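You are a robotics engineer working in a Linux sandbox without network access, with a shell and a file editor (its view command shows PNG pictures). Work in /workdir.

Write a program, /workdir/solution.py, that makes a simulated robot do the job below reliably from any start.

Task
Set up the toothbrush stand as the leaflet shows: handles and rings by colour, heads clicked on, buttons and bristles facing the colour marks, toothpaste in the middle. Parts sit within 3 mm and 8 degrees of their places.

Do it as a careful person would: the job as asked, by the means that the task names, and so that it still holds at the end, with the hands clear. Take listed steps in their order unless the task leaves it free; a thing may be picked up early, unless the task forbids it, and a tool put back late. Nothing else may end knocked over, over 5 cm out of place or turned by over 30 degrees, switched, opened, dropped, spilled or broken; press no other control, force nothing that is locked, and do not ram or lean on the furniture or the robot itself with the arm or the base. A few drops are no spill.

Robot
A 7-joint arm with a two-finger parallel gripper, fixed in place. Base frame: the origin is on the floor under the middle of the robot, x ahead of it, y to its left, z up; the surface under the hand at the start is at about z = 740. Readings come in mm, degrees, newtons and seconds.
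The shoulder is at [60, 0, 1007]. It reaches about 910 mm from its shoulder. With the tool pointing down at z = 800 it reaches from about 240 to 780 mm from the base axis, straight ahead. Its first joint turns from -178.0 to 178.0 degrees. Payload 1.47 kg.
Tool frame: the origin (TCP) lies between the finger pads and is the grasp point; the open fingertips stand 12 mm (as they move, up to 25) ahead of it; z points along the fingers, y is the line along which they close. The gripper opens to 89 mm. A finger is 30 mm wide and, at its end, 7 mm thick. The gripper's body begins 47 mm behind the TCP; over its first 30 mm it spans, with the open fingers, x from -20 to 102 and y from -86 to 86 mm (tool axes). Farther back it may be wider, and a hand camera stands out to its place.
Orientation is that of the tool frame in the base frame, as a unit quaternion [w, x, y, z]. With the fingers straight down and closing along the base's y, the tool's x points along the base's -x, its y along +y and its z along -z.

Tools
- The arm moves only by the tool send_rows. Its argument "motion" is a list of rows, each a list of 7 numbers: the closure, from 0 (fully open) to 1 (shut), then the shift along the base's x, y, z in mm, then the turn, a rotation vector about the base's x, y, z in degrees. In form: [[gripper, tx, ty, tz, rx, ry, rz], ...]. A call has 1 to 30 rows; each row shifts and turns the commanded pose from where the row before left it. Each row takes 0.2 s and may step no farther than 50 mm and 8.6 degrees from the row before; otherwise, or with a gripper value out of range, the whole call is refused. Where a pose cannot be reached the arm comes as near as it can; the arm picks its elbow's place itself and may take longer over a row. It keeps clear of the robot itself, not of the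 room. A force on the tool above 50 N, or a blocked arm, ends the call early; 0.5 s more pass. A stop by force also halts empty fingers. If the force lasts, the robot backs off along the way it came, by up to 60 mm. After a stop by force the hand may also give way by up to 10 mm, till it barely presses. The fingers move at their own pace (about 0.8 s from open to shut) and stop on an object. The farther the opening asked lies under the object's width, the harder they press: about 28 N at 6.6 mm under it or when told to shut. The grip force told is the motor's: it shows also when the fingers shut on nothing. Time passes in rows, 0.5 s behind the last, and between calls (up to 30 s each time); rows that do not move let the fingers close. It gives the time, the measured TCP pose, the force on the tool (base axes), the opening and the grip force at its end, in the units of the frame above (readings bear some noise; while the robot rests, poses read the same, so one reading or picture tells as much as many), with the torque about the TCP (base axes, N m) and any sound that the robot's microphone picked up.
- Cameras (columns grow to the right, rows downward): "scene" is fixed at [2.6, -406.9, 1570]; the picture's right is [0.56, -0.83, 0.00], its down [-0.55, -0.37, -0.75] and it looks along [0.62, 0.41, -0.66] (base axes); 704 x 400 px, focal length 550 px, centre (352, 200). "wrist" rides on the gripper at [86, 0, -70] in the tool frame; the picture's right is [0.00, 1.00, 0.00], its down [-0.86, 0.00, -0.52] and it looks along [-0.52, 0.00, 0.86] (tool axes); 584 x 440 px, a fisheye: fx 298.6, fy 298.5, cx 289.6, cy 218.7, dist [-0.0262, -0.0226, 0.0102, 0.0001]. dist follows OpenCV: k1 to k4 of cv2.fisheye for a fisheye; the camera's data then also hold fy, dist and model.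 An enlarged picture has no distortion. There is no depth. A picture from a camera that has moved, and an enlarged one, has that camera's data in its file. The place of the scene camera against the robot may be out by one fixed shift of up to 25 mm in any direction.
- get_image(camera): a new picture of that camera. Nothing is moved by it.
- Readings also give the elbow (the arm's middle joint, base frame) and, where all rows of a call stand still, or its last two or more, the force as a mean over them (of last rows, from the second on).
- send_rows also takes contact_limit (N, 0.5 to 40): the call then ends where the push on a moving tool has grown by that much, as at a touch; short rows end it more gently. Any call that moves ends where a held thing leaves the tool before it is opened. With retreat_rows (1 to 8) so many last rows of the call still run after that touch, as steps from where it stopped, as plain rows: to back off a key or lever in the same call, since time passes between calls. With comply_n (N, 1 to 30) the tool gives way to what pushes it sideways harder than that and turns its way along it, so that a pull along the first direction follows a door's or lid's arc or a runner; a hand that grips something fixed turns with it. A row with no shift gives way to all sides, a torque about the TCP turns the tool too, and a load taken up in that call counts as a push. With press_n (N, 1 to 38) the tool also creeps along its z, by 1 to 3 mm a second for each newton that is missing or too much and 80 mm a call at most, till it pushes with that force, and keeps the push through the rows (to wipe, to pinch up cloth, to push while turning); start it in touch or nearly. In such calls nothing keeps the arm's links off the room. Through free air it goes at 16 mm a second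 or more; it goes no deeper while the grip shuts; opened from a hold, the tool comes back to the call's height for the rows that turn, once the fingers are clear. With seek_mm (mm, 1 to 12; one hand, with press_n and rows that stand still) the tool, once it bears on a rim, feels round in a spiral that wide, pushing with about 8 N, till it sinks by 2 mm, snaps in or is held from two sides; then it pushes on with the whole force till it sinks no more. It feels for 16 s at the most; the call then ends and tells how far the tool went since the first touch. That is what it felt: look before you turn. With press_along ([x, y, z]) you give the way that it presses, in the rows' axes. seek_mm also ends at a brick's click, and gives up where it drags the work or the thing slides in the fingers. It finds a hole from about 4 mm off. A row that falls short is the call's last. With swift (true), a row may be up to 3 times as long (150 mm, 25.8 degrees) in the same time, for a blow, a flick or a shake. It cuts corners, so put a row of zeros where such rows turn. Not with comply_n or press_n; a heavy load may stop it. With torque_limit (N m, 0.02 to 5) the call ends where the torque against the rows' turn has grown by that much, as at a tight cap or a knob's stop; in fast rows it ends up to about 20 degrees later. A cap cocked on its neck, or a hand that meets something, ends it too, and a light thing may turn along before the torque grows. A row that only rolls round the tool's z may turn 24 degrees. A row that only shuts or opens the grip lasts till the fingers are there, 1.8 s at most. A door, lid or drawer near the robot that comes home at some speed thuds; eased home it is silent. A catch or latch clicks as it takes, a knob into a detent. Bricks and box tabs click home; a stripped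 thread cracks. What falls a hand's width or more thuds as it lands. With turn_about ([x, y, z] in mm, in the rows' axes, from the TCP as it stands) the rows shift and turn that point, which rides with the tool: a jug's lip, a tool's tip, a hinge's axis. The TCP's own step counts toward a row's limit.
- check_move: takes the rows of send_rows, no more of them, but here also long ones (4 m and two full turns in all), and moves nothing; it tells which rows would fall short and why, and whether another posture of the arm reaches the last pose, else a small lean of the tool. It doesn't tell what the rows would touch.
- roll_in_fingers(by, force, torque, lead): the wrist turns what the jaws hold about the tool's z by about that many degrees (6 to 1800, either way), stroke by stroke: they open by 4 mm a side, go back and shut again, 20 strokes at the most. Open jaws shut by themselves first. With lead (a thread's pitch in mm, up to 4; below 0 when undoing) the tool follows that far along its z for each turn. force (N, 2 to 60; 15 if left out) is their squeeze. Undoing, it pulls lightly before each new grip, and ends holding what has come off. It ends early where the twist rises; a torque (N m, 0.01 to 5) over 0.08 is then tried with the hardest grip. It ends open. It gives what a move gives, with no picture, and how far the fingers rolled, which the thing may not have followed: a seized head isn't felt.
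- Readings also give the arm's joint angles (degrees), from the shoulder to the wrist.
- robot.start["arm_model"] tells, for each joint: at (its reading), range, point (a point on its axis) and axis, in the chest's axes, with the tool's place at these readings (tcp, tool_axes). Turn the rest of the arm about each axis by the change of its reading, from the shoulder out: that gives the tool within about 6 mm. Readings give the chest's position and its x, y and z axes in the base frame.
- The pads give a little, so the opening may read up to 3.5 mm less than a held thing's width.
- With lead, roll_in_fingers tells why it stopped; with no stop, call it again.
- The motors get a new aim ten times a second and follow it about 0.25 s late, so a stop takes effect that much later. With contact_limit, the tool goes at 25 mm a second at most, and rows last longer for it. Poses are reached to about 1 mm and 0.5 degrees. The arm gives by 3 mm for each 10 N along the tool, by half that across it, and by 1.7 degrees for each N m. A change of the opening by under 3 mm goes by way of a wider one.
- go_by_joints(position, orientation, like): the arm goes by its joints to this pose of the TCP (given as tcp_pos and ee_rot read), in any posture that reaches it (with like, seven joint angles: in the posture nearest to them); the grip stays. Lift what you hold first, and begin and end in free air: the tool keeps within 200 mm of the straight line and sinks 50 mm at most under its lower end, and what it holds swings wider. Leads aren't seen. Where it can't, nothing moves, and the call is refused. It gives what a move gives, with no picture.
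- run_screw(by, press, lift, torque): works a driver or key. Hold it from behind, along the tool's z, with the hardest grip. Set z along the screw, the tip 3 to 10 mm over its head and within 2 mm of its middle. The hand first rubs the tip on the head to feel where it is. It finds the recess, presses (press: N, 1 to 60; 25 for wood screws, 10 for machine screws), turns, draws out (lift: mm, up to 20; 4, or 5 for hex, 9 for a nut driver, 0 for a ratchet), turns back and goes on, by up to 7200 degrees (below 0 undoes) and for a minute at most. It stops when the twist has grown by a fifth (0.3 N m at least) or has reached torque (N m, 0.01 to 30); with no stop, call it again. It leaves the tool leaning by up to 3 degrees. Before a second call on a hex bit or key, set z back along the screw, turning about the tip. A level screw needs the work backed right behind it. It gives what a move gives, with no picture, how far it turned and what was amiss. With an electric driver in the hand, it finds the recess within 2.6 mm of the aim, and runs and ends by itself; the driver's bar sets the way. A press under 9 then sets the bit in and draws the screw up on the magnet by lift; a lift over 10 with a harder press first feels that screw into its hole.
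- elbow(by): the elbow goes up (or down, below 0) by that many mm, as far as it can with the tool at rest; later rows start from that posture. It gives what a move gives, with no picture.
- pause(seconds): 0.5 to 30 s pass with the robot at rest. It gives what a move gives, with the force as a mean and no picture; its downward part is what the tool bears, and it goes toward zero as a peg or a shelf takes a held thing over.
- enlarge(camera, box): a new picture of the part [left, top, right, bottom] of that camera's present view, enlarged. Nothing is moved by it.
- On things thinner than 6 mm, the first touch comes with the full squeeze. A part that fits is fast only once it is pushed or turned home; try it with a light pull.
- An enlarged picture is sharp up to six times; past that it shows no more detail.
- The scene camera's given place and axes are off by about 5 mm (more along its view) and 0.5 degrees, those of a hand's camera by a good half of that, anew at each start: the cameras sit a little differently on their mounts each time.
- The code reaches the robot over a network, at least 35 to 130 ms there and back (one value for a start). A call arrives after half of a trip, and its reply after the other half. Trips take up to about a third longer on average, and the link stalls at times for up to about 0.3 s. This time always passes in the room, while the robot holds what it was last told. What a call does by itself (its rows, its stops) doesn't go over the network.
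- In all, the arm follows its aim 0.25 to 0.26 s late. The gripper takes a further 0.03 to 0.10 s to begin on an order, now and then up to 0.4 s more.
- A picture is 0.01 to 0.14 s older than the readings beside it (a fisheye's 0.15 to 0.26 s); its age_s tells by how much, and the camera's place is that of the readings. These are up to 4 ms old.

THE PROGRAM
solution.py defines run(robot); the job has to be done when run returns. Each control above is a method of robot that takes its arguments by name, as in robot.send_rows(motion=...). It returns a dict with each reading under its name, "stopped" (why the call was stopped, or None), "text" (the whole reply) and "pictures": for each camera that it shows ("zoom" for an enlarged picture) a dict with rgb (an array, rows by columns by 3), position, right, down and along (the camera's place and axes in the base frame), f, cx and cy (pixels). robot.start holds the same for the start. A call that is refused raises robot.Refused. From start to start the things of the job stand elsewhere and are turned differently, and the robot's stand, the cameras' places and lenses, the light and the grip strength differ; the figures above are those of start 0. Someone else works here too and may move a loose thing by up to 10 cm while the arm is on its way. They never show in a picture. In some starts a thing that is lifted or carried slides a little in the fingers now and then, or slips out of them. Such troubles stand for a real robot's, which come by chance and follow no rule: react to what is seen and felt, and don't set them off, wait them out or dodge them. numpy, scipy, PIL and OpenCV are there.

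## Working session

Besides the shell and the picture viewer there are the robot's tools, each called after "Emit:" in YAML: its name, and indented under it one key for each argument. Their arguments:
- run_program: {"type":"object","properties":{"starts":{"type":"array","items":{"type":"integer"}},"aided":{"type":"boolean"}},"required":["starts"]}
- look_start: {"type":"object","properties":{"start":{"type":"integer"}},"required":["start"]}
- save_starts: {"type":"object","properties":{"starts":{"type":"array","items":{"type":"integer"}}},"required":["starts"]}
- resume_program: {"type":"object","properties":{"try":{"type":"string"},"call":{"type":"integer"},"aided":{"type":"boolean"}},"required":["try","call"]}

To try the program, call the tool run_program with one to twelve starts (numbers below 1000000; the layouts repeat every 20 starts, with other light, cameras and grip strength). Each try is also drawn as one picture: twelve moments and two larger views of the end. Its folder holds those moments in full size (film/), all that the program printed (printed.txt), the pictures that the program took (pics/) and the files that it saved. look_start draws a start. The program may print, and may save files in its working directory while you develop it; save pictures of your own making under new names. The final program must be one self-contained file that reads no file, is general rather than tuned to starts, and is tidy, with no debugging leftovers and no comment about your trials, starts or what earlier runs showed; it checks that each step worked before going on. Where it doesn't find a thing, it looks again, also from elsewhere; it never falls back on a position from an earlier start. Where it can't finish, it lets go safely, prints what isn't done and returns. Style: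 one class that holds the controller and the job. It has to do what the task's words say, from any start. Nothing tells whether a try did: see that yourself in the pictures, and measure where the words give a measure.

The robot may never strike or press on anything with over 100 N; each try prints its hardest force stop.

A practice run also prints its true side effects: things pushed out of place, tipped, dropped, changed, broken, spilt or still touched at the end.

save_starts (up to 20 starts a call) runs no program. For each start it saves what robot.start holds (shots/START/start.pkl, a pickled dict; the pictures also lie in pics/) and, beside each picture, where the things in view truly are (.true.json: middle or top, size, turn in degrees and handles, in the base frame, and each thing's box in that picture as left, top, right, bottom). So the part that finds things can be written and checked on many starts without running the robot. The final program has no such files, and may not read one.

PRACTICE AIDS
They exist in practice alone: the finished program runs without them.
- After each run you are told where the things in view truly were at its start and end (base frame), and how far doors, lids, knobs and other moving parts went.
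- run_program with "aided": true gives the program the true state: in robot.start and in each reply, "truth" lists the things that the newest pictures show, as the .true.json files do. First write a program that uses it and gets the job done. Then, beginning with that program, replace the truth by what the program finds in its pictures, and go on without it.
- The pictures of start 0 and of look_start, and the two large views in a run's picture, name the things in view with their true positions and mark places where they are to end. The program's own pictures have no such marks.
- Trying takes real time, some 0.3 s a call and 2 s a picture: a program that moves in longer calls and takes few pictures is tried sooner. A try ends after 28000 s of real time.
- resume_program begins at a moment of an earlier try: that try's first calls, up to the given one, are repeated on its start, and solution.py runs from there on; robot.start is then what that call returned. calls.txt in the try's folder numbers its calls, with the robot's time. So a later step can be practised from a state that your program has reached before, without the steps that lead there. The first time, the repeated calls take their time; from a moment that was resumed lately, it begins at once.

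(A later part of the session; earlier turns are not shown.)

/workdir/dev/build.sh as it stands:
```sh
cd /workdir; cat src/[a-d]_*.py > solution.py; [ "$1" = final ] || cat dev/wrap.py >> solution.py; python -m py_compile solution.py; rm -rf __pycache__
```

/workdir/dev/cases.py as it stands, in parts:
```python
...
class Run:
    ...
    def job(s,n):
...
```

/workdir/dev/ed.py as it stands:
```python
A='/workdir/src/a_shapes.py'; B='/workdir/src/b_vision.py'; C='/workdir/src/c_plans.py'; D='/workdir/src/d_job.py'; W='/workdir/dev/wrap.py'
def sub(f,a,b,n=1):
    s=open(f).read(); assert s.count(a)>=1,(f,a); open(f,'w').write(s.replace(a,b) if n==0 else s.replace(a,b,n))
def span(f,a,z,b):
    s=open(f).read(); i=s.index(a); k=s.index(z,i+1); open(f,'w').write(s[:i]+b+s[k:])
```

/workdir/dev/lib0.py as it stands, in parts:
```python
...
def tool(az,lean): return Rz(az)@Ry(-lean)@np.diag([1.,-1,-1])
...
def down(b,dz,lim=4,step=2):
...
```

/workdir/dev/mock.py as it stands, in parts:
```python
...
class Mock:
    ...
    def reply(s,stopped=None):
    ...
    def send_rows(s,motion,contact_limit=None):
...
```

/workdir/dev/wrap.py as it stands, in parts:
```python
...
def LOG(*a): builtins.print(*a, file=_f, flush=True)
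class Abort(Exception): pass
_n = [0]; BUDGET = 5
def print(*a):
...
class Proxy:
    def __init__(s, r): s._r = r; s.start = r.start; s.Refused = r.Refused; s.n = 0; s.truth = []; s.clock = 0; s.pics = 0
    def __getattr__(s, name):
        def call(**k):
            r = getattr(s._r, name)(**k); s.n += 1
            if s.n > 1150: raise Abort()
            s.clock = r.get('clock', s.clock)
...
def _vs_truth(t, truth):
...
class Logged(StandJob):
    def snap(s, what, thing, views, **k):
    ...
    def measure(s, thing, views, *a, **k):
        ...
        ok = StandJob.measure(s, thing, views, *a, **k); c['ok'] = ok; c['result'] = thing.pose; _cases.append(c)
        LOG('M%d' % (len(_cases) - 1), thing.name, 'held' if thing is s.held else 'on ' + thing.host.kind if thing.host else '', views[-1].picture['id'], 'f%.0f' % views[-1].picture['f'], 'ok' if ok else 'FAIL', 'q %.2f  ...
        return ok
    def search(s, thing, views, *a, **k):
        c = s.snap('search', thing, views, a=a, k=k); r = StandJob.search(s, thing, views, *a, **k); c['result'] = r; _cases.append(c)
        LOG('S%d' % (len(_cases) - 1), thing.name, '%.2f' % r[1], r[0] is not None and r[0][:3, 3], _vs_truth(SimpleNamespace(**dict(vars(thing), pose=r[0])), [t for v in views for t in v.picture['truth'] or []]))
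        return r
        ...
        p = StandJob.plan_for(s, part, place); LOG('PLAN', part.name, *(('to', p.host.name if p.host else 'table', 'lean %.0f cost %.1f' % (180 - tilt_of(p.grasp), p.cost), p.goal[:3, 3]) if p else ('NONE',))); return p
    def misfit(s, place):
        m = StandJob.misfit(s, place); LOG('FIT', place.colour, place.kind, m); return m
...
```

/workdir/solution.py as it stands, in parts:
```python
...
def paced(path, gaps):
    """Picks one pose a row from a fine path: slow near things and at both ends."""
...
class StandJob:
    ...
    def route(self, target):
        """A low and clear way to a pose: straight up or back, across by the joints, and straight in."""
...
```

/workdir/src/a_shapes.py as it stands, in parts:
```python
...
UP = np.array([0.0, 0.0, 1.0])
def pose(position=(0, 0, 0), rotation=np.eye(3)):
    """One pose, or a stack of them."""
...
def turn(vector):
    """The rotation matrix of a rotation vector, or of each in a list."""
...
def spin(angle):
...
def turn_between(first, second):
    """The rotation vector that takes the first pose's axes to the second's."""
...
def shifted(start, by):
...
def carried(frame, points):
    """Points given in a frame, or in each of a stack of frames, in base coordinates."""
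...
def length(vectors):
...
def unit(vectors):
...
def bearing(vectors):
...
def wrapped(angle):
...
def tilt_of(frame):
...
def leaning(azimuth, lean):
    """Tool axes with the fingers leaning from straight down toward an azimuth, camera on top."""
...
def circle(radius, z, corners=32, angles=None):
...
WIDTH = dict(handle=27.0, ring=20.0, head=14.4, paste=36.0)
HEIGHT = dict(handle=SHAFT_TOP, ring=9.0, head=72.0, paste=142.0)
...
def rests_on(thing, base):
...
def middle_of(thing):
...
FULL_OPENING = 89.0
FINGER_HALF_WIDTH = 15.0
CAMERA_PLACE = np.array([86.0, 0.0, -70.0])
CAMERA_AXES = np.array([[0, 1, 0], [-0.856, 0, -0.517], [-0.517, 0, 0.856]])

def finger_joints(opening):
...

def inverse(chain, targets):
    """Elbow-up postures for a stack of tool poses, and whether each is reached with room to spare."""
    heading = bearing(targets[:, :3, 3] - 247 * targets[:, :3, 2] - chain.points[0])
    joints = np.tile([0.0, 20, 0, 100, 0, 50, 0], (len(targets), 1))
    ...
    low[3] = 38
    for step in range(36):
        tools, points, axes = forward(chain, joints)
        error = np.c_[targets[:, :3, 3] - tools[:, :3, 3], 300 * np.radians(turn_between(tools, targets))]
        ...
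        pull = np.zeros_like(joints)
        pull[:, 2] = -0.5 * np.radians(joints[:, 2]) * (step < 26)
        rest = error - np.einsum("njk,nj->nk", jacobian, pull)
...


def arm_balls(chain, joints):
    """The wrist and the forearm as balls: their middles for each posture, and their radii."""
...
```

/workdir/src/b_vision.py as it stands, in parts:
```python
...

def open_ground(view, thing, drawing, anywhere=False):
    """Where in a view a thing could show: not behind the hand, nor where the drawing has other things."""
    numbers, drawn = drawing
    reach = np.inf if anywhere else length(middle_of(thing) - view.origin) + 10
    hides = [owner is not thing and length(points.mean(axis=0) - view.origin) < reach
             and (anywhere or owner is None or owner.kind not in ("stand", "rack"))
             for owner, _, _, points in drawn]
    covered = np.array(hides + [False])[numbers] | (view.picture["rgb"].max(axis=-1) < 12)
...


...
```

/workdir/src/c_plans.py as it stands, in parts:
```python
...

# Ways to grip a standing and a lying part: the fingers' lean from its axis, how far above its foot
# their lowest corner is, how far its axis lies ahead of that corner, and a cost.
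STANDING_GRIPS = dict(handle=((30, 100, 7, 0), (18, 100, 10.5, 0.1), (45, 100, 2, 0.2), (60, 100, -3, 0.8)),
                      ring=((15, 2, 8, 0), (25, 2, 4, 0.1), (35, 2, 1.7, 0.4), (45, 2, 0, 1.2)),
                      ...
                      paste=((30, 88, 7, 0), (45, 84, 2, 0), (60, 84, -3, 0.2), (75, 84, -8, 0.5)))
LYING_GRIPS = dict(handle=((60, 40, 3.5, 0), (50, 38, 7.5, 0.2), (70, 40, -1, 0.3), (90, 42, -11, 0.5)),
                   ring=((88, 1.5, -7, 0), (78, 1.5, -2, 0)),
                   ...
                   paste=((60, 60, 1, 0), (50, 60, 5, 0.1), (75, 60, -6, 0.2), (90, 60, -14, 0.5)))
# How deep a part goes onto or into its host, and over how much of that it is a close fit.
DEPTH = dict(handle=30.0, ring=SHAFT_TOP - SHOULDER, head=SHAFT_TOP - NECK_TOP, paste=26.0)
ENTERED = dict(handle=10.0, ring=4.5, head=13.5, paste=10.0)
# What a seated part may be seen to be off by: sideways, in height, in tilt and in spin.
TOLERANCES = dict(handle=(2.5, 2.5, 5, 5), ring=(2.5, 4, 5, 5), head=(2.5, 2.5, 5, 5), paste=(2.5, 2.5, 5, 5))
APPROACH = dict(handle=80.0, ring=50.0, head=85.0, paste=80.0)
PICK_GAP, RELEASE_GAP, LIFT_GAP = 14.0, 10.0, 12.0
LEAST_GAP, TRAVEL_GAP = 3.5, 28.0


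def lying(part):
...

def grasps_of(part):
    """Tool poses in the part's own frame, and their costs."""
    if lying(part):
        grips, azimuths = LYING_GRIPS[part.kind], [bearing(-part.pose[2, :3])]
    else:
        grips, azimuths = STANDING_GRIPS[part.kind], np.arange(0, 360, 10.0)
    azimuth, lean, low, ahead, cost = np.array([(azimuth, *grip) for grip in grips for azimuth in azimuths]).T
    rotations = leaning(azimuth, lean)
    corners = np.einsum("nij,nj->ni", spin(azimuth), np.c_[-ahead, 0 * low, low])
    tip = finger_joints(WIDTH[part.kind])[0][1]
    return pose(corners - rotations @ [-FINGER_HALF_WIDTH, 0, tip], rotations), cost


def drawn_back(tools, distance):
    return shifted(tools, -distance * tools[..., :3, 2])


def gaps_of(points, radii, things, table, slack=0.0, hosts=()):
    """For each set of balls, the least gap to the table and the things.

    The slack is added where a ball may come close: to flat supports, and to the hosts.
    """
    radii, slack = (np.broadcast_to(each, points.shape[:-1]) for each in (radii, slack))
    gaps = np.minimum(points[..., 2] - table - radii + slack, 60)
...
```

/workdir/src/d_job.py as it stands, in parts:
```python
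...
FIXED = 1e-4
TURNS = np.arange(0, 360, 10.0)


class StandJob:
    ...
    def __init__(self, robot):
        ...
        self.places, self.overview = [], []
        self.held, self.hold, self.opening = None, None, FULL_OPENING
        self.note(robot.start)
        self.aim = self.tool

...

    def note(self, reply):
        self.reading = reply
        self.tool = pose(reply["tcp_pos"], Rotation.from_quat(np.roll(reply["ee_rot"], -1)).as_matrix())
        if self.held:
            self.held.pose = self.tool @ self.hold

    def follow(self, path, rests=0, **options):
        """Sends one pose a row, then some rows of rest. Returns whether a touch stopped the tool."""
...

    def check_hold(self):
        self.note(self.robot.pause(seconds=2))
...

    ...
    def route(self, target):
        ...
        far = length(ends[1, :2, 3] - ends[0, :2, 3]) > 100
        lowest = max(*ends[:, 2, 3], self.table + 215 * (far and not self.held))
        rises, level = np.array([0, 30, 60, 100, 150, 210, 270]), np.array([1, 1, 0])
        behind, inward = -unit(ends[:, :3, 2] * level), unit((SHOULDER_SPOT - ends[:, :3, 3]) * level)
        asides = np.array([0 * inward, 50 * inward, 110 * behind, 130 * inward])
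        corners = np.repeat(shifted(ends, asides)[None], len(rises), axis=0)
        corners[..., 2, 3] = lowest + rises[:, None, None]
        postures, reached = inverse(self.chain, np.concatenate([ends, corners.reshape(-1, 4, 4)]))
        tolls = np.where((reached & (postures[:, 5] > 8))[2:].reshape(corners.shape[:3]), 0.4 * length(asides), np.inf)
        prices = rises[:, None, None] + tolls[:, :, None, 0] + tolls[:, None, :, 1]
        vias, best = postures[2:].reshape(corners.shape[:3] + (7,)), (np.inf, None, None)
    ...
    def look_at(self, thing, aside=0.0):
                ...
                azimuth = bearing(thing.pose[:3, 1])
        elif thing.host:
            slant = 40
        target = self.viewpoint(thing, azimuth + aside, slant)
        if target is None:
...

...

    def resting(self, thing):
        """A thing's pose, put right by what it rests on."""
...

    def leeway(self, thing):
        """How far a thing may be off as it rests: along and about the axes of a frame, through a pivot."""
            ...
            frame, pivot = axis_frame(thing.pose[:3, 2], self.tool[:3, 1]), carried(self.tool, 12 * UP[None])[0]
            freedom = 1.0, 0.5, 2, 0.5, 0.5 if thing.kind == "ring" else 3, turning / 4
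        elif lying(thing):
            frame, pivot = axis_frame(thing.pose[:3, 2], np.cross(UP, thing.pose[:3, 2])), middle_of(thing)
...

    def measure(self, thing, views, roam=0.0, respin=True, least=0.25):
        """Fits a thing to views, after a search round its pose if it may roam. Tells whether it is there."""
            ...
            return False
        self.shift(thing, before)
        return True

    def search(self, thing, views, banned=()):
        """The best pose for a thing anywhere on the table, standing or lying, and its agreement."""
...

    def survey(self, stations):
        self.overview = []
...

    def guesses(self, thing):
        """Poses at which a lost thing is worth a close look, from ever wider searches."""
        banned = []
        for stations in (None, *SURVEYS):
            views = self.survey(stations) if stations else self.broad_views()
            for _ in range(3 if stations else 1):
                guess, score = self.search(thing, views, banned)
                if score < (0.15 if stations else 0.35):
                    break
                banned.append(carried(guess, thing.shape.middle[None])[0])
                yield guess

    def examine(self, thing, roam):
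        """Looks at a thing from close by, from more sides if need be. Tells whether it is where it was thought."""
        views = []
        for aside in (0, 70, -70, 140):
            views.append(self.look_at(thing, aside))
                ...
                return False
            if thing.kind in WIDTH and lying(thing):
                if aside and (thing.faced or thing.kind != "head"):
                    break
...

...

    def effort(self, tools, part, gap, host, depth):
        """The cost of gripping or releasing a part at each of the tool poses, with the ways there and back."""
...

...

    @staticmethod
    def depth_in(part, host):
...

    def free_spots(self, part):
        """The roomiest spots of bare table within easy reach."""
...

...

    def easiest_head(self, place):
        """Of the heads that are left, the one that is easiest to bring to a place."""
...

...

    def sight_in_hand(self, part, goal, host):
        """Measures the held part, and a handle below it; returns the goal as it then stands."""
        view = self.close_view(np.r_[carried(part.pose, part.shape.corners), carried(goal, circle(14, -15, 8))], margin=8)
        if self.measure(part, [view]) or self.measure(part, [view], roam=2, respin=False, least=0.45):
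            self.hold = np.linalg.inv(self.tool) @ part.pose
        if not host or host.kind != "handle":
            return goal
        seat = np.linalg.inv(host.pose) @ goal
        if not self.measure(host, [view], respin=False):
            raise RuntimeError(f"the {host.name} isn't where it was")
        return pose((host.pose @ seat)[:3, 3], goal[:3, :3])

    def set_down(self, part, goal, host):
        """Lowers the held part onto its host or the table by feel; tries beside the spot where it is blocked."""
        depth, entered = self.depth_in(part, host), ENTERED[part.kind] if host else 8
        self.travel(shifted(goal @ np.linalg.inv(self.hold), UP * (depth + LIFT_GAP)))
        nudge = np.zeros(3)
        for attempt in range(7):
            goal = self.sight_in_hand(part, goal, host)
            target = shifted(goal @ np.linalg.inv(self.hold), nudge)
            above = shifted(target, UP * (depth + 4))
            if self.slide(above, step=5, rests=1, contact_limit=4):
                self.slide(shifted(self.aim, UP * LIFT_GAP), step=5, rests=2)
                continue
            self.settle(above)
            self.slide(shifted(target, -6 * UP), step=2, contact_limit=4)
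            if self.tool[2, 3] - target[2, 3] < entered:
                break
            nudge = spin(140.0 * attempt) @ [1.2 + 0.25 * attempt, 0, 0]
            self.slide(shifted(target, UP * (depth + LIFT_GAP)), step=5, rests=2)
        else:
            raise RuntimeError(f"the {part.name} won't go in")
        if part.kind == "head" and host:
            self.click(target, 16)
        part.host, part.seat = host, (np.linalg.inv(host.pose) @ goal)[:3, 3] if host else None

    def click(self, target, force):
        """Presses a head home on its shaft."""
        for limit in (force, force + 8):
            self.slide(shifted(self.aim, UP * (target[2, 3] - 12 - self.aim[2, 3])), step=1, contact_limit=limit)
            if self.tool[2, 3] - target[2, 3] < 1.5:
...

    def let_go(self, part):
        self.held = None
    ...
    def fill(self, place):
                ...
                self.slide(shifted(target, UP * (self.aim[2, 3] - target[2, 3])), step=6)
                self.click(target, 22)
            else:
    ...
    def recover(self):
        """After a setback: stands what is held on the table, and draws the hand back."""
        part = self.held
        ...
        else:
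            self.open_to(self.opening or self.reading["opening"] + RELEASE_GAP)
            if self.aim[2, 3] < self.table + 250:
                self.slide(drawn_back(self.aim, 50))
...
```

View /workdir/view/a.png

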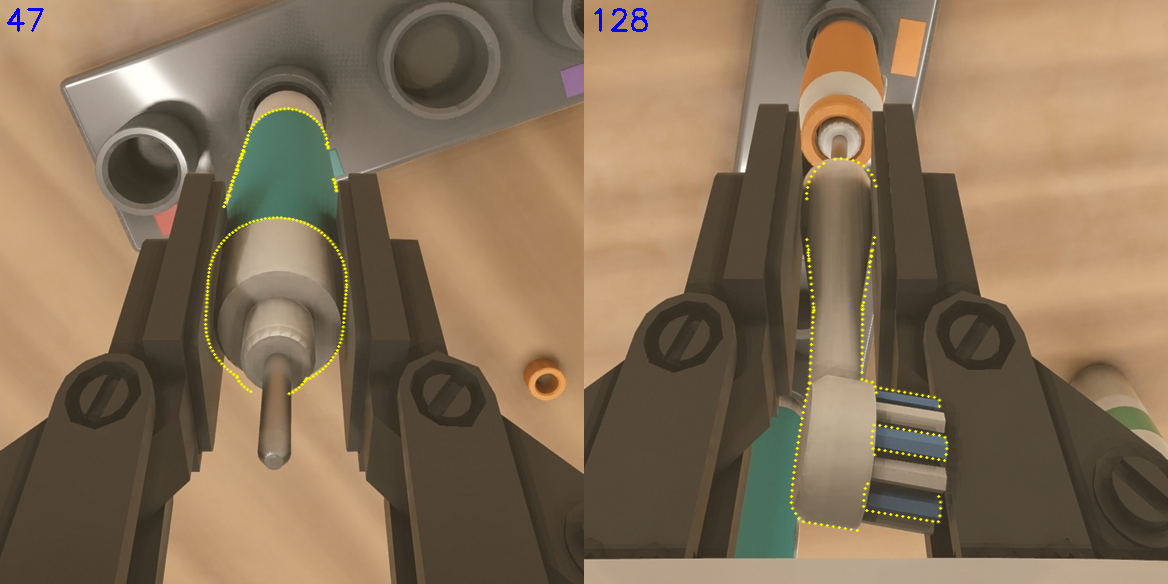

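```bash
cd /workdir; export OMP_NUM_THREADS=1 OPENBLAS_NUM_THREADS=1; cat > /tmp/e5.py <<'EOF'
exec(open('/workdir/dev/ed.py').read())
# ---- grasps
span(C,'# Ways to grip a standing','STANDING_GRIPS =','''# Ways to grip a standing part: the fingers' lean from its axis, how far above its foot their lowest
# corner is, how far its axis lies ahead of that corner, and a cost.
''')
span(C,'LYING_GRIPS =','# How deep a part','''# For a lying part: how far past its axis the fingers may reach, and where along it their corner may be.
LYING_DEPTHS = dict(handle=(11.5, 7), ring=(8, 5), head=(5, 3.5), paste=(14, 8))
LYING_STATIONS = dict(handle=(40, 88, 10), ring=(1.5,), head=(2.5,), paste=(60, 95, 20))
''')
span(C,'def grasps_of(part):','def drawn_back(','''def grasps_of(part):
    """Tool poses in the part's own frame, and their costs."""
    if lying(part):
        leans = range(78, 120, 10) if part.kind == "ring" else range(45, 140, 15)
        grips = [(lean, low, 2 * FINGER_HALF_WIDTH * max(0, np.cos(np.radians(lean))) - depth,
                  abs(lean - 60) / 80 + 0.3 * far + 0.8 * shallow)
                 for lean in leans for far, low in enumerate(LYING_STATIONS[part.kind])
                 for shallow, depth in enumerate(LYING_DEPTHS[part.kind])]
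        azimuths = bearing(-part.pose[2, :3]) + np.array([0, -12, 12, -30, 30])
    else:
        grips, azimuths = STANDING_GRIPS[part.kind], TURNS
    azimuth, lean, low, ahead, cost = np.array([(azimuth, *grip) for grip in grips for azimuth in azimuths]).T
    rotations = leaning(azimuth, lean)
    corners = np.einsum("nij,nj->ni", spin(azimuth), np.c_[-ahead, 0 * low, low])
    tip = finger_joints(WIDTH[part.kind])[0][1]
    grasps = pose(corners - rotations @ [-FINGER_HALF_WIDTH, 0, tip], rotations)
    if not lying(part):
        return grasps, cost
    cost = cost + np.abs(azimuth - azimuths[0]) / 20
    return np.concatenate([grasps, grasps @ pose(rotation=spin(180.0))]), np.r_[cost, cost + 0.5]


''')
sub(C,'LEAST_GAP, TRAVEL_GAP = 3.5, 28.0\n','LEAST_GAP, TRAVEL_GAP = 3.5, 28.0\nTURNS = np.arange(0, 360, 10.0)\n')
sub(D,'TURNS = np.arange(0, 360, 10.0)\n','')
# ---- moving
span(D,'    def follow(self','    def check_hold(','''    def send(self, path, **options):
        """Sends one pose a row. Returns why the tool was stopped, if it was."""
        path = np.array([self.aim, *path])
        rows = np.c_[np.full(len(path) - 1, 1 - self.opening / FULL_OPENING),
                     np.diff(path[:, :3, 3], axis=0), turn_between(path[:-1], path[1:])]
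        for first in range(0, len(rows), 30):
            self.note(self.robot.send_rows(motion=rows[first:first + 30].tolist(), **options))
            if self.reading["stopped"]:
                break
        self.aim = self.tool if self.reading["stopped"] else path[-1]
        return self.reading["stopped"]

    def follow(self, path, rests=0, **options):
        """Goes along a path and rests for some rows. Returns whether a touch stopped the tool."""
        stopped = self.send([*path] + [path[-1]] * rests, **options)
        short = length(self.tool[:3, 3] - self.aim[:3, 3]) > 7 or length(turn_between(self.tool, self.aim)) > 3
        if short:
            self.send([*straight(self.aim, self.tool, 10)] + [self.tool] * 2)
            self.aim = self.tool
        if self.held and (self.reading["opening"] < 4 or "left the tool" in (stopped or "")):
            self.check_hold()
        if short and "contact_limit" not in options:
            raise RuntimeError("the arm fell short of its aim")
        return bool(stopped or short)

''')
sub(D,'''    def note(self, reply):
        self.reading = reply
''','''    def note(self, reply):
        self.reading = reply
        self.snaps += "snap" in reply.get("text", "")
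''')
sub(D,'self.held, self.hold, self.opening = None, None, FULL_OPENING\n','self.held, self.hold, self.opening, self.snaps = None, None, FULL_OPENING, 0\n')
span(D,'        lowest = max(*ends','        behind, inward','''        lowest = np.maximum(ends[:, 2, 3], self.table + 215 * (far and not self.held))
        rises, level = np.array([0, 30, 60, 100, 150, 210, 270])[:, None], np.array([1, 1, 0])
        heights = np.concatenate([lowest.max() + rises * [1, 1], lowest + rises][:1 + (np.ptp(lowest) > 40)])
''')
sub(D,'''[None], len(rises), axis=0)
        corners[..., 2, 3] = lowest + rises[:, None, None]
''','''[None], len(heights), axis=0)
        corners[..., 2, 3] = heights[:, None]
''')
sub(D,'prices = rises[:, None, None] + tolls','prices = (heights - lowest).mean(axis=1)[:, None, None] + tolls')
# ---- resting, leeway
span(D,'    def resting(self','    def leeway(','''    def propped(self, thing):
        """Whether a part has come to rest on something other than the table or a seat."""
        if thing.kind not in WIDTH or thing.host:
            return False
        return middle_of(thing)[2] - self.table > (WIDTH if lying(thing) else HEIGHT)[thing.kind] / 2 + 4

    def resting(self, thing):
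        """A thing's pose, put right by what it rests on."""
        position, side, axis = thing.pose[:3, 3], thing.pose[:3, 1], thing.pose[:3, 2]
        if thing is self.held or self.propped(thing):
            return thing.pose
        if thing.host:
            return pose((thing.host.pose @ pose(thing.seat))[:3, 3], axis_frame(thing.host.pose[:3, 2], side))
        if lying(thing):
            return pose([*position[:2], self.table + WIDTH[thing.kind] / 2], axis_frame(unit(axis * [1, 1, 0]), side))
        return pose([*position[:2], self.table], axis_frame(UP, side))

''')
sub(D,'''0.5 if thing.kind == "ring" else 3, turning / 4
        elif lying''','''0.5 if thing.kind == "ring" else 3, turning / 2
        elif self.propped(thing):
            frame, pivot, freedom = thing.pose[:3, :3], middle_of(thing), (3, 3, 3, 6, 6, turning * 2)
        elif lying''')
sub(D,'''        self.shift(thing, before)
        return True

    def search''','''        self.shift(thing, before)
        return True

    def search''')
EOF
python /tmp/e5.py; python - <<'EOF'
import pickle
s=pickle.load(open('/workdir/shots/0/start.pkl','rb')); print(s.keys(), s['arm_model']['range'])
EOF
```

```text
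dict_keys(['stopped', 'text', 'clock', 'tcp_pos', 'ee_rot', 'force', 'wrist_torque', 'opening', 'grasp_force', 'joint angles', 'elbow', 'chest position', 'chest axes', 'pictures', 'arm_model']) [[-175.0, 175.0], [-116.0, 118.0], [-175.0, 175.0], [-3.0, 181.0], [-175.0, 175.0], [-95.0, 178.0], [-175.0, 175.0]]
```

```bash
cd /workdir; export OMP_NUM_THREADS=1 OPENBLAS_NUM_THREADS=1; cat > /tmp/e6.py <<'EOF'
exec(open('/workdir/dev/ed.py').read())
sub(B,'''    hides = [owner is not thing and length(points.mean(axis=0) - view.origin) < reach
             and (anywhere or owner is None or owner.kind not in ("stand", "rack"))
             for owner, _, _, points in drawn]''','''    hides = [owner is not thing and length(points.mean(axis=0) - view.origin) < reach and part.colour not in through
             for owner, part, _, points in drawn]''')
sub(B,'def open_ground(view, thing, drawing, anywhere=False):\n    """Where in a view a thing could show: not behind the hand, nor where the drawing has other things."""',
 'def open_ground(view, thing, drawing, anywhere=False, through=("dark", "blue")):\n    """Where in a view a thing could show: not where the drawing has the hand or other things, but for some colours."""')
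span(D,'    def measure(self','    def survey(','''    def measure(self, thing, views, roam=0.0, respin=True):
        """Fits a thing to views, after a search round its pose if it may roam.

        Returns the share of its outline that was seen, or 0 if it isn't there.
        """
        before, others = thing.pose, self.known(thing)
        others = [other for other in others if other.host is not thing or thing.kind == "handle"]
        thing.pose = self.resting(thing)
        grounds = [open_ground(view, thing, draw(view, others)) for view in views]
        if roam and thing.host is None:
            freedom, frame, _ = self.leeway(thing)
            jitter = np.r_[freedom[:5], 0 if thing.kind in WIDTH else 0.5] * roam
            thing.pose, _ = climb(thing.shape, thing.pose[None], views, grounds, np.r_[jitter, 0], self.random, frame)
            thing.pose = self.resting(thing)
        if roam and respin and thing.kind in ("handle", "head"):
            freedom, frame, pivot = self.leeway(thing)
            if thing.kind == "handle":
                fit(thing, views, others, np.r_[freedom[:5], FIXED], frame, pivot)
            thing.faced = face_front(thing, views, grounds) > dict(handle=20, head=8)[thing.kind]
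        freedom, frame, pivot = self.leeway(thing)
        freedom[5] = freedom[5] if respin else min(freedom[5], 1.0)
        share, _ = fit(thing, views, others, freedom, frame, pivot)
        score = agreement(thing.shape, thing.pose[None], views, grounds)[0][0]
        thing.quality = share, score
        if share < 0.25 and score < 0.45 or thing.lost and score < 0.2:
            thing.pose = before
            return 0.0
        self.shift(thing, before)
        return share + 0.01

    def attitudes(self, thing, propped):
        """Ways in which a thing may rest, as stacks of poses, each with the jitter for a search."""
        if propped:
            rotations = Rotation.random(8000, self.random).as_matrix()
            heights = self.table + self.random.uniform(WIDTH[thing.kind] / 2 + 4, 30 + HEIGHT[thing.kind] / 3, 8000)
            return [(pose(np.outer(heights, UP) - rotations @ thing.shape.middle, rotations), [4, 4, 4, 9, 9, 9, 25])]
        standing = pose(UP * self.table)[None].repeat(2000, axis=0), [4.5 + thing.shape.reach / 14] * 2 + [0, 0, 0, 10, 0]
        if thing.kind not in WIDTH or thing.pose is None:
            return [standing]
        level = turn([90 - 1.5 * (thing.kind == "head"), 0, 0]) @ spin(self.random.uniform(0, 360, 3000))
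        return [standing, (pose(UP * (self.table + WIDTH[thing.kind] / 2), level), [6, 6, 0, 0, 0, 12, 30])]

    def plausible(self, thing, poses, views, others, propped):
        """Which poses are within reach and clear of the others, and on the table or, if propped, on one of them."""
        middles, size = carried(poses, thing.shape.middle[None]), length(np.ptp(thing.shape.corners, axis=0)[:2])
        radius = length(middles[:, 0, :2] - SHOULDER_SPOT[:2])
        kept = (radius > 230) & (radius < 930 + size / 2) & (gaps_of(middles, 3, others, -np.inf) > 0)
        if not propped:
            return kept & (wood_round(poses[:, :3, 3], 40 + size / 4, views) > (0.5 if thing.kind == "head" else 0.25))
        skins, supports = carried(poses, thing.shape.skin), [each for each in others if each.kind in ("stand", "rack")]
        return kept & (gaps_of(skins, 0, supports, -np.inf) < 6) & (gaps_of(skins, 0, others, self.table) > -6)

    def search(self, thing, views, banned=(), propped=False):
        """The best pose for a thing anywhere on the table, or propped on the stand or the rack, and its agreement."""
        others = [other for other in self.known(thing) if not rests_on(other, thing)]
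        grounds = [open_ground(view, thing, draw(view, others), True, ("dark", "blue") * propped) for view in views]
        colour = thing.colour[0] if thing is self.stand else TELLTALE.get(thing.kind, thing.colour)
        best = None, -1.0
        for poses, jitter in self.attitudes(thing, propped):
            poses = seed_poses(thing.shape, colour, poses, views, grounds, self.random)
            kept = self.plausible(thing, poses, views, others, propped)
            for spot in banned:
                kept &= length(carried(poses, thing.shape.middle[None])[:, 0] - spot) > 20
            if kept.any():
                guess, score = climb(thing.shape, poses[kept], views, grounds, np.array(jitter), self.random)
                if score > best[1] and (not propped or self.plausible(thing, guess[None], views, others, True)[0]):
                    best = guess, score
        return best

''')
span(D,'    def guesses(self','    def examine(','''    def guesses(self, thing):
        """Poses at which a lost thing is worth a close look, from ever wider searches."""
        banned = []
        for stations in (None, *SURVEYS):
            views = self.survey(stations) if stations else self.broad_views()
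            for _ in range(4 if stations else 1):
                guess, score = self.search(thing, views, banned)
                if stations and score < 0.5 and thing.kind in WIDTH:
                    other, other_score = self.search(thing, views, banned, propped=True)
                    guess, score = (other, other_score) if other_score > score + 0.1 else (guess, score)
                if score < (0.12 if stations else 0.35):
                    break
                banned.append(carried(guess, thing.shape.middle[None])[0])
                yield righted(guess) if thing.kind == "ring" else guess

''')
sub(C,'def grasps_of(part):','''def laid_down(downward):
    """The rotation of a part that lies with a given direction of its own facing down."""
    return turn([0, 90, 0]) @ spin(-bearing(downward))


def righted(ring):
    """Of a ring's two alike poses, the one whose top faces up or, on its edge, away from the robot."""
    upward = UP if abs(ring[2, 2]) > 0.7 else ring[:3, 3] * [1, 1, 0]
    return ring if ring[:3, 2] @ upward > 0 else ring @ pose(UP * HEIGHT["ring"], turn([180, 0, 0]))


def grasps_of(part):''')
sub(D,'''            if thing.kind in WIDTH and lying(thing):
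                if aside and''','''            if lying(thing) or self.propped(thing):
                if aside and''')
sub(D,'''        elif thing.host:
            slant = 40
''','''        elif thing.host or lying(thing) or self.propped(thing):
            slant = 40 if thing.host else 27
''')
span(D,'    def free_spots(self','    def easiest_head(','''    def table_goals(self, part, rotation):
        """Poses of a part in an attitude, turned all ways on the roomiest spots of bare table, and their costs."""
        spots = np.array([spin(azimuth) @ [radius, 0, self.table] + SHOULDER_SPOT
                          for azimuth in range(-45, 46, 5) for radius in (400, 440, 480, 520)])
        cost = 3 * np.maximum(0, 60 - gaps_of(spots[:, None] + UP * 10, 60, self.known(part), -np.inf))
        cost += 0.2 * length(spots - part.pose[:3, 3]) + 0.3 * np.abs(length(spots[:, :2] - SHOULDER_SPOT[:2]) - 480)
        bare = np.minimum(*[wood_round(spots, radius, self.overview) for radius in (20, 45)])
        spots = spots[np.argsort(cost + 600 * np.maximum(0, 0.8 - bare))[:3]]
        rotations, rise = spin(TURNS) @ rotation, (WIDTH if tilt_of(rotation) > 45 else HEIGHT)[part.kind] / 2
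        goals = pose(spots[:, None] + UP * rise - rotations[:, :, 2] * HEIGHT[part.kind] / 2, rotations).reshape(-1, 4, 4)
        gaps = gaps_of(carried(goals, part.shape.skin), 0, self.known(part), -np.inf)
        return goals, crowding_of(gaps, 30) + np.repeat(0.2 * np.arange(len(spots)), len(TURNS))

    def plan_for(self, part, place):
        """Straight to its place if that can be done; else onto the table, standing or at least nearer."""
        goal = self.goal_of(place)
        if part.kind in ("ring", "paste"):
            plan = self.plan(part, goal @ pose(rotation=spin(TURNS)), 0 * TURNS, place.host)
        else:
            plan = None if lying(part) else self.plan(part, goal[None], 0, place.host)
        if not plan:
            goals, costs = self.table_goals(part, np.eye(3))
            facing = [bearing(each[..., :3, 0]) - bearing(each[..., :3, 3] - SHOULDER_SPOT) for each in (goals, goal)]
            plan = self.plan(part, goals, 5 + costs + part.faced * (wrapped(facing[0] - facing[1]) / 70) ** 2, None)
        if not plan and lying(part):
            goals, costs = self.table_goals(part, laid_down(-part.pose[2, :3]))
            plan = self.plan(part, goals[::3], 10 + costs[::3], None)
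        return plan

''')
span(D,'    def sight_in_hand(','    def let_go(','''    def sight_in_hand(self, part, goal, host):
        """Measures the held part, which may have slid down, and a handle below it; returns the goal as it then stands."""
        view = self.close_view(np.r_[carried(part.pose, part.shape.corners), carried(goal, circle(14, -15, 8))], margin=8)
        expected, best = part.pose, (0.2, part.pose)
        for drop in SLIDES[part.kind]:
            part.pose = shifted(expected, -UP * drop)
            share = self.measure(part, [view]) - 0.06 * (drop > 0)
            if share > best[0]:
                best = share, part.pose
            if share > 0.55 and length(part.pose[:3, 3] - expected[:3, 3]) < 2:
                break
        part.pose, self.hold = best[1], np.linalg.inv(self.tool) @ best[1]
        if not host or host.kind != "handle":
            return goal
        seat = np.linalg.inv(host.pose) @ goal
        if not self.measure(host, [view], respin=False):
            raise RuntimeError(f"the {host.name} isn't where it was")
        return pose((host.pose @ seat)[:3, 3], goal[:3, :3])

    def line_up(self, part, goal, host, offset):
        """Brings the held part to an offset from its goal, till a look shows it there. Returns the goal."""
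        for look in range(4):
            goal = self.sight_in_hand(part, goal, host)
            target = shifted(goal @ np.linalg.inv(self.hold), offset)
            near = length(target[:3, 3] - self.aim[:3, 3]) < 1.5 and length(turn_between(target, self.aim)) < 2
            if self.slide(target, step=5, rests=1, contact_limit=4):
                self.slide(shifted(self.aim, UP * LIFT_GAP), step=5, rests=2)
                continue
            self.settle(target)
            if near or look > 1 or not host:
                return goal
        raise RuntimeError(f"the {part.name} meets something on its way")

    def set_down(self, part, goal, host):
        """Lowers the held part onto its host or the table by feel; tries beside the spot where it is blocked."""
        depth, entered = self.depth_in(part, host), ENTERED[part.kind] if host else 8
        self.travel(shifted(goal @ np.linalg.inv(self.hold), UP * (depth + LIFT_GAP)))
        for attempt in range(7):
            nudge = spin(140.0 * attempt) @ [(1 + 0.25 * attempt) * (attempt > 1), 0, 0]
            goal = self.line_up(part, goal, host, nudge + UP * (depth + 4))
            home = self.aim[2, 3] - depth - 4
            self.slide(shifted(self.aim, -UP * (depth + 10)), step=2, contact_limit=4)
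            if self.tool[2, 3] - home < entered:
                break
            self.slide(shifted(self.aim, UP * (home + depth + LIFT_GAP - self.aim[2, 3])), step=5, rests=2)
        else:
            raise RuntimeError(f"the {part.name} won't go in")
        part.host, part.seat = host, (np.linalg.inv(host.pose) @ goal)[:3, 3] if host else None
        if part.kind == "head" and host:
            self.click(home)
        part.pose = goal

    def click(self, home):
        """Presses a head down its shaft, to where the tool is at a given height, till it is heard to snap."""
        snaps = self.snaps
        for force in (17, 28):
            self.slide(shifted(self.aim, UP * (home - 1.3 * force - self.aim[2, 3])), step=1.5, contact_limit=force)
            if self.snaps > snaps:
                break

''')
sub(D,'self.click(target, 22)','self.click(target[2, 3])')
sub(C,'TOLERANCES = dict','SLIDES = dict(handle=(0, 4, 8, 12, 16), ring=(0, 3), head=(0, 3, 6, 9), paste=(0, 4, 8, 12, 16))\nTOLERANCES = dict')
sub(C,'# What a seated part may be seen to be off by: sideways, in height, in tilt and in spin.\nSLIDES = dict(handle=(0, 4, 8, 12, 16), ring=(0, 3), head=(0, 3, 6, 9), paste=(0, 4, 8, 12, 16))\n',
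 '# How far a held part may have slid down in the fingers.\nSLIDES = dict(handle=(0, 4, 8, 12, 16), ring=(0, 3), head=(0, 3, 6, 9), paste=(0, 4, 8, 12, 16))\n# What a seated part may be seen to be off by: sideways, in height, in tilt and in spin.\n')
sub(C,'LIFT_GAP = 14.0, 10.0, 12.0','LIFT_GAP = 14.0, 10.0, 15.0')
span(D,'''        """After a setback: stands''','''        else:
            self.open_to(self.opening or''','''        """After a setback: leaves what is held in its seat or puts it on the table, and draws the hand back."""
        part = self.held
        if part and not part.host:
            options = [self.table_goals(part, rotation) for rotation in (np.eye(3), laid_down(self.hold[2, :3]))]
            goals, costs = (np.concatenate(each) for each in zip(*options))
            tools = goals @ np.linalg.inv(self.hold)
            costs += self.effort(tools, part, RELEASE_GAP, None, 0) + length(turn_between(tools, self.aim)) / 100
            self.set_down(part, goals[np.argmin(costs)], None)
        if part:
            self.let_go(part)
''')
sub(W,"'ok' if ok else 'FAIL', 'q %.2f %.2f' % thing.quality,","'ok' if ok else 'FAIL', 'q %.2f %.2f' % thing.quality,")
sub(W,"    def misfit(s, place):","""    def sight_in_hand(s, part, goal, host):
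        before = part.pose; n = len(_cases); _mute[0] = True
        try: g = StandJob.sight_in_hand(s, part, goal, host)
        finally: _mute[0] = False
        T = _cases[n]['views'][0]['truth']; ms = [c for c in _cases[n + 1:] if c['held']]
        LOG('H%d' % (n + 1), part.name, ['%.2f' % c['ok'] for c in ms], 'was', _vs_truth(SimpleNamespace(**dict(vars(part), pose=before)), T), 'now', _vs_truth(part, T), *(('host q%.2f' % host.quality[0], _vs_truth(host, T)) if host and host.kind == 'handle' else ()))
        return g
    def lift(s, part):
        StandJob.lift(s, part); s.lifts = getattr(s, 'lifts', 0) + 1
        if DROPS and not getattr(part, 'dropped', 0) and _rng.random() < DROPS.get(part.kind, 0): s.robot.drop = _rng.integers(1, 18); part.dropped = 1
    def click(s, home):
        StandJob.click(s, home)
        if TWIST and not getattr(s, 'twisted', 0):
            s.twisted = 1; p = s.held; a = s.aim; c = pose(p.pose[:3, 3])
            for ang in (0.0, 20.0, 0.0):
                s.slide(c @ pose(rotation=spin(ang)) @ np.linalg.inv(c) @ a, rests=2); T = s.wide_picture()['truth']
                LOG('TWIST', ang, s.reading['wrist_torque'], [(x['name'], x['yaw']) for x in T if length(np.array(x['centre'][:2]) - c[:2, 3]) < 9])
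    def misfit(s, place):""")
sub(W,"        LOG('M%d' %","        if not _mute[0]: LOG('M%d' %")
sub(W,"_n = [0]; BUDGET = 5","_n = [0]; _mute = [False]; _rng = np.random.default_rng(); BUDGET = 5; CALLS = 1150; DROPS = {}; TWIST = 1")
sub(W,"if s.n > 1150","if s.n > CALLS")
sub(W,"s.clock = 0; s.pics = 0","s.clock = 0; s.pics = 0; s.drop = None")
sub(W,"            r = getattr(s._r, name)(**k)","""            if s.drop is not None and name == 'send_rows':
                m = k['motion']
                if s.drop < len(m) - 3:
                    for row in m[s.drop:s.drop + 3]: row[0] = 0.45
                    k['motion'] = m; LOG('DROP at row', s.drop, 'of', len(m)); s.drop = None
                else: s.drop = None if 'contact_limit' in k or m[0][0] < 0.99 else max(0, s.drop - len(m))
            r = getattr(s._r, name)(**k)""")
sub(W,"StandJob.search(s, thing, views, *a, **k); c['result'] = r; _cases.append(c)\n        LOG('S%d' % (len(_cases) - 1), thing.name,","StandJob.search(s, thing, views, *a, **k); c['result'] = r; _cases.append(c)\n        LOG('S%d' % (len(_cases) - 1), thing.name, 'propped' * len(k),")
EOF
python /tmp/e6.py; cat > dev/t5.py <<'EOF'
# feasibility of plans for lying parts at random spots
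exec(open('/workdir/dev/cases.py').read())
import collections
R=Run(sys.argv[1]); kind=sys.argv[2]; rng=np.random.default_rng(1)
j,t,V,c=R.job(0); OV=V
n=[i for i,c in enumerate(R.C) if c['what']=='measure' and c['things'][c['thing']]['kind']==(kind if kind!='paste' else 'head') and not c['held']][0]
j,t,V,c=R.job(n); j.overview=OV; j.lay_out()
if kind=='paste': t=j.paste
place=[p for p in j.places if p.kind==kind and (p.part is t or kind=='head')][0]
res=collections.defaultdict(list); t0=time.time()
for k in range(int(sys.argv[3])):
    r=rng.uniform(400,900); az=rng.uniform(-35,35); h=rng.uniform(0,360)
    Rm=spin(h+az)@laid_down(spin(rng.uniform(0,360))[:,0]); t.host=None
    t.pose=pose(spin(az)@[r,0,j.table+WIDTH[kind]/2]-Rm[:,2]*HEIGHT[kind]/2,Rm)
    if kind=='ring': t.pose=righted(t.pose)
    if gaps_of(carried(t.pose,t.shape.skin),0,j.known(t),-np.inf)<1: continue
    p=j.plan_for(t,place); g=gaps_of(carried(t.pose,t.shape.skin),0,j.known(t),-np.inf)
    res[int(r//100)].append(('-(h%d g%d)'%(abs(wrapped(h)),g) if not p else 'P' if p.host else 'L' if tilt_of(p.goal)>45 else 'S'))
for k in sorted(res): print(kind,k*100,*res[k])
print('%.0fs'%(time.time()-t0))
EOF
(python dev/t5.py 014_start4 handle 50 & python dev/t5.py 014_start4 head 50; wait) 2>&1 | tail -20
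```

```text
Still running in the background as job /tmp/bash_jobs.1000/a31cd1316308 (pid 3882).
```

```bash
kill -- -$(cat /tmp/bash_jobs.1000/a31cd1316308/pid); cd /workdir; export OMP_NUM_THREADS=1 OPENBLAS_NUM_THREADS=1; cat > /tmp/e7.py <<'EOF'
exec(open('/workdir/dev/ed.py').read())
span(D,'    def effort(self','    @staticmethod','''    def effort(self, tools, part, gap, host):
        """The cost of gripping or releasing a part at each of the tool poses, with the ways there and back."""
        cost, wrists = np.full(len(tools), np.inf), drawn_back(tools, WRIST_BACK)[:, :3, 3]
        good = np.flatnonzero((wrists[:, 2] > self.table + 55) & (length(wrists - self.chain.points[1]) < 730)
                              & (hand_gaps(tools, WIDTH[part.kind] + gap, [], self.table, ()) > LEAST_GAP))
        things = self.known(part)
        hosts = [thing for thing in things if host and host.kind == "handle" and (thing is host or thing.host is host)]
        raised = shifted(tools, UP * (self.depth_in(part, host) + LIFT_GAP))
        cost[good], gaps = 0, np.full(len(tools), np.inf)
        for stop in (tools, drawn_back(tools, APPROACH[part.kind]), raised):
            if len(good):
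                joints, reached = inverse(self.chain, stop[good])
                cost[good] = np.maximum(cost[good], strain_of(joints, reached))
                gaps[good] = np.minimum(gaps[good], gaps_of(*arm_balls(self.chain, joints), things, self.table) - 6)
                good = good[np.isfinite(cost[good]) & (gaps[good] > LEAST_GAP)]
        for distance in (0, 15, 35, 60):
            gaps[good] = np.minimum(gaps[good], hand_gaps(drawn_back(tools[good], distance), WIDTH[part.kind] + gap,
                                                          things, self.table, hosts))
        return cost + crowding_of(gaps)

    def plan(self, part, goals, costs, host):
        """The cheapest grasp and goal with which a part can be both taken and set down, or None."""
        grasps, grasp_costs = grasps_of(part)
        grasp_costs = grasp_costs + self.effort(part.pose @ grasps, part, PICK_GAP, part.host)
        tools = goals[:, None] @ grasps
        totals = grasp_costs + np.reshape(costs, (-1, 1)) + length(turn_between(tools.reshape(-1, 4, 4), np.tile(
            part.pose @ grasps, (len(goals), 1, 1)))).reshape(len(goals), -1) / 300
        queue, best = np.argsort(totals, axis=None)[:np.isfinite(totals).sum()], None
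        for first in range(0, len(queue), 400):
            goal, grasp = np.unravel_index(queue[first:first + 400], totals.shape)
            if best and best.cost < totals[goal[0], grasp[0]] + 1:
                break
            cost = totals[goal, grasp] + self.effort(tools[goal, grasp], part, RELEASE_GAP, host)
            pick = np.argmin(cost)
            if cost[pick] < (best.cost if best else np.inf):
                best = SimpleNamespace(grasp=grasps[grasp[pick]], goal=goals[goal[pick]], host=host, cost=cost[pick])
        return best

''')
sub(D,'self.effort(tools, part, RELEASE_GAP, None, 0)','self.effort(tools, part, RELEASE_GAP, None)')
sub(A,'FINGER_HALF_WIDTH = 15.0\n','FINGER_HALF_WIDTH = 15.0\nWRIST_BACK = 247.0\n')
sub(A,'- 247 * targets','- WRIST_BACK * targets')
sub(A,'''    for step in range(36):
        tools, points, axes = forward(chain, joints)''','''    for step in range(24):
        tools, points, axes = forward(chain, joints)''')
sub(A,'(step < 26)','(step < 17)')
EOF
python /tmp/e7.py; python - <<'EOF'
exec(open('/workdir/dev/cases.py').read())
R=Run('014_start4'); j,t,V,c=R.job(23); print(j.chain.points[:2]); rng=np.random.default_rng(0); N=3000
az=rng.uniform(-45,45,N); T=pose(np.einsum('nij,nj->ni',spin(az),np.c_[rng.uniform(350,900,N),np.zeros(N),rng.uniform(750,1050,N)]),leaning(az+rng.uniform(-150,150,N),rng.uniform(0,70,N)))
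t0=time.time(); q,ok=inverse(j.chain,T); print(time.time()-t0, ok.mean(), length(drawn_back(T,247)[ok,:3,3]-j.chain.points[1]).max())
s=open('/workdir/src/a_shapes.py').read(); s=s[s.index('def inverse'):s.index('def arm_balls')].replace('range(24)','range(36)').replace('< 17','< 26'); exec(s)
q2,ok2=inverse(j.chain,T); g=ok2&np.isfinite(strain_of(q2,ok2)); print(ok2.mean(), (ok&g).sum()/g.sum(), np.percentile(np.abs(q-q2).max(1)[ok&g],[50,99,100]))
EOF
(timeout 500 python dev/t5.py 014_start4 handle 50 & timeout 500 python dev/t5.py 014_start4 head 50; wait) 2>&1 | tail -20
```

```text
[[  60.      0.02 1006.9 ]
 [  60.      0.02 1006.9 ]]
1.4790170192718506 0.7336666666666667 718.361434813544
0.7336666666666667 1.0 [ 0.1   2.61 28.32]
head 400 L S S S S S S L S
head 500 S L L S L S S S S
head 600 S S S S S L L
head 700 S S S S
head 800 S L L L L -(h164 g4) -(h75 g48) L
43s
handle 400 S S S S S S
handle 500 S S S S S S S
handle 600 S S S S S
handle 700 S S S S
handle 800 -(h165 g8) S L L L -(h75 g27) L
44s
```

```bash
cd /workdir; export OMP_NUM_THREADS=1 OPENBLAS_NUM_THREADS=1; sh dev/build.sh; python -m pyflakes solution.py 2>&1 | head -5; python - <<'EOF'
exec(open('/workdir/dev/cases.py').read())
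R=Run('014_start4')
for n in (47,53,82,128):
    j,t,V,c=R.job(n); e=t.pose
    for d in SLIDES[t.kind]:
        t.pose=shifted(e,-UP*d); s=j.measure(t,V); print(n,t.name,d,'%.2f %.2f'%t.quality,_vs_truth(t,V[-1].picture['truth']))
j,t,V,c=R.job(64); t0=time.time(); print(j.search(t,V)[1],time.time()-t0); print(j.search(t,V,propped=True),time.time()-t0)
j,t,V,c=R.job(102); t0=time.time(); print(j.search(t,V)[1],time.time()-t0); print(j.search(t,V,propped=True),time.time()-t0)
j,t,V,c=R.job(94); j.overview=V; j.aim=j.tool; j.reading['opening']=19; t0=time.time(); g=grasps_of(t)[0][0]; j.aim=shifted(t.pose@g,UP*15); j.held=t; j.hold=np.linalg.inv(g)
p,gp=j.route(shifted(pose((j.handles['red'].pose@pose([0,0,140]))[:3,3])@g,UP*42)); print(paced(p,gp)[:,:3,3].round(),time.time()-t0)
EOF
```

```text
python3.13: No module named pyflakes
47 teal handle 0 0.48 0.33 err [1.44 0.95 3.47] yaw 6 tilt 1/0
47 teal handle 4 0.57 0.28 err [1.22 0.3  1.21] yaw 4 tilt 0/0
47 teal handle 8 0.57 0.29 err [0.96 0.03 0.28] yaw 4 tilt 0/0
47 teal handle 12 0.56 0.29 err [ 0.7  -0.24 -0.67] yaw 4 tilt 0/0
47 teal handle 16 0.55 0.30 err [ 0.46 -0.57 -1.63] yaw 5 tilt 0/0
53 teal handle 0 0.59 0.37 err [ 0.99 -0.33 -0.6 ] yaw 0 tilt 0/1
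53 teal handle 4 0.59 0.39 err [ 0.72 -0.52 -1.37] yaw 0 tilt 0/1
53 teal handle 8 0.58 0.38 err [ 0.45 -0.76 -2.2 ] yaw 0 tilt 0/1
53 teal handle 12 0.40 0.36 err [-0.26 -1.33 -5.34] yaw -1 tilt 0/1
53 teal handle 16 0.43 0.11 err [  0.08  -0.92 -17.31] yaw -3 tilt 4/1
82 orange ring 0 0.50 0.37 err [ 0.61  0.65 -2.57] yaw 0 tilt 1/0
82 orange ring 3 0.50 0.36 err [ 0.14  1.06 -3.7 ] yaw 0 tilt 1/0
128 head 0 0.47 0.02 err [ 0.02  0.54 -1.17] yaw 0 tilt 0/1
128 head 3 0.44 0.04 err [-0.28  0.49 -1.83] yaw 0 tilt 1/1
128 head 6 0.33 0.20 err [ 0.17 -0.53 -6.74] yaw 5 tilt 1/1
128 head 9 0.33 0.16 err [-0.51 -0.39 -8.09] yaw 5 tilt 0/1
0.7735755009473462 1.4545929431915283
(None, -1.0) 3.5210299491882324
0.7059906757634199 6.101387023925781
(None, -1.0) 7.877755165100098
[[ 485. -421.  801.]
 [ 485. -421.  828.]
 [ 495. -406.  854.]
 [ 514. -372.  874.]
 [ 530. -337.  894.]
 [ 543. -301.  913.]
 [ 551. -273.  926.]
 [ 555. -251.  937.]
 [ 559. -226.  948.]
 [ 562. -193.  963.]
 [ 561. -154.  979.]
 [ 558. -114.  995.]
 [ 550.  -74. 1011.]
 [ 538.  -35. 1026.]
 [ 530.  -14. 1021.]
 [ 530.  -14.  995.]
 [ 530.  -14.  980.]
 [ 530.  -14.  973.]] 0.9251887798309326
```

```bash
cd /workdir; python - <<'EOF'
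exec(open('/workdir/dev/ed.py').read())
sub(D,'freedom = 1.0, 0.5, 2, 0.5, 0.5 if thing.kind == "ring" else 3, turning / 2','freedom = (1, 0.5, 1, 0.5, 0.5, FIXED) if thing.kind == "ring" else (1, 0.5, 2, 0.5, 3, turning / 2)')
EOF
sh dev/build.sh
```

```text
(no output)
```

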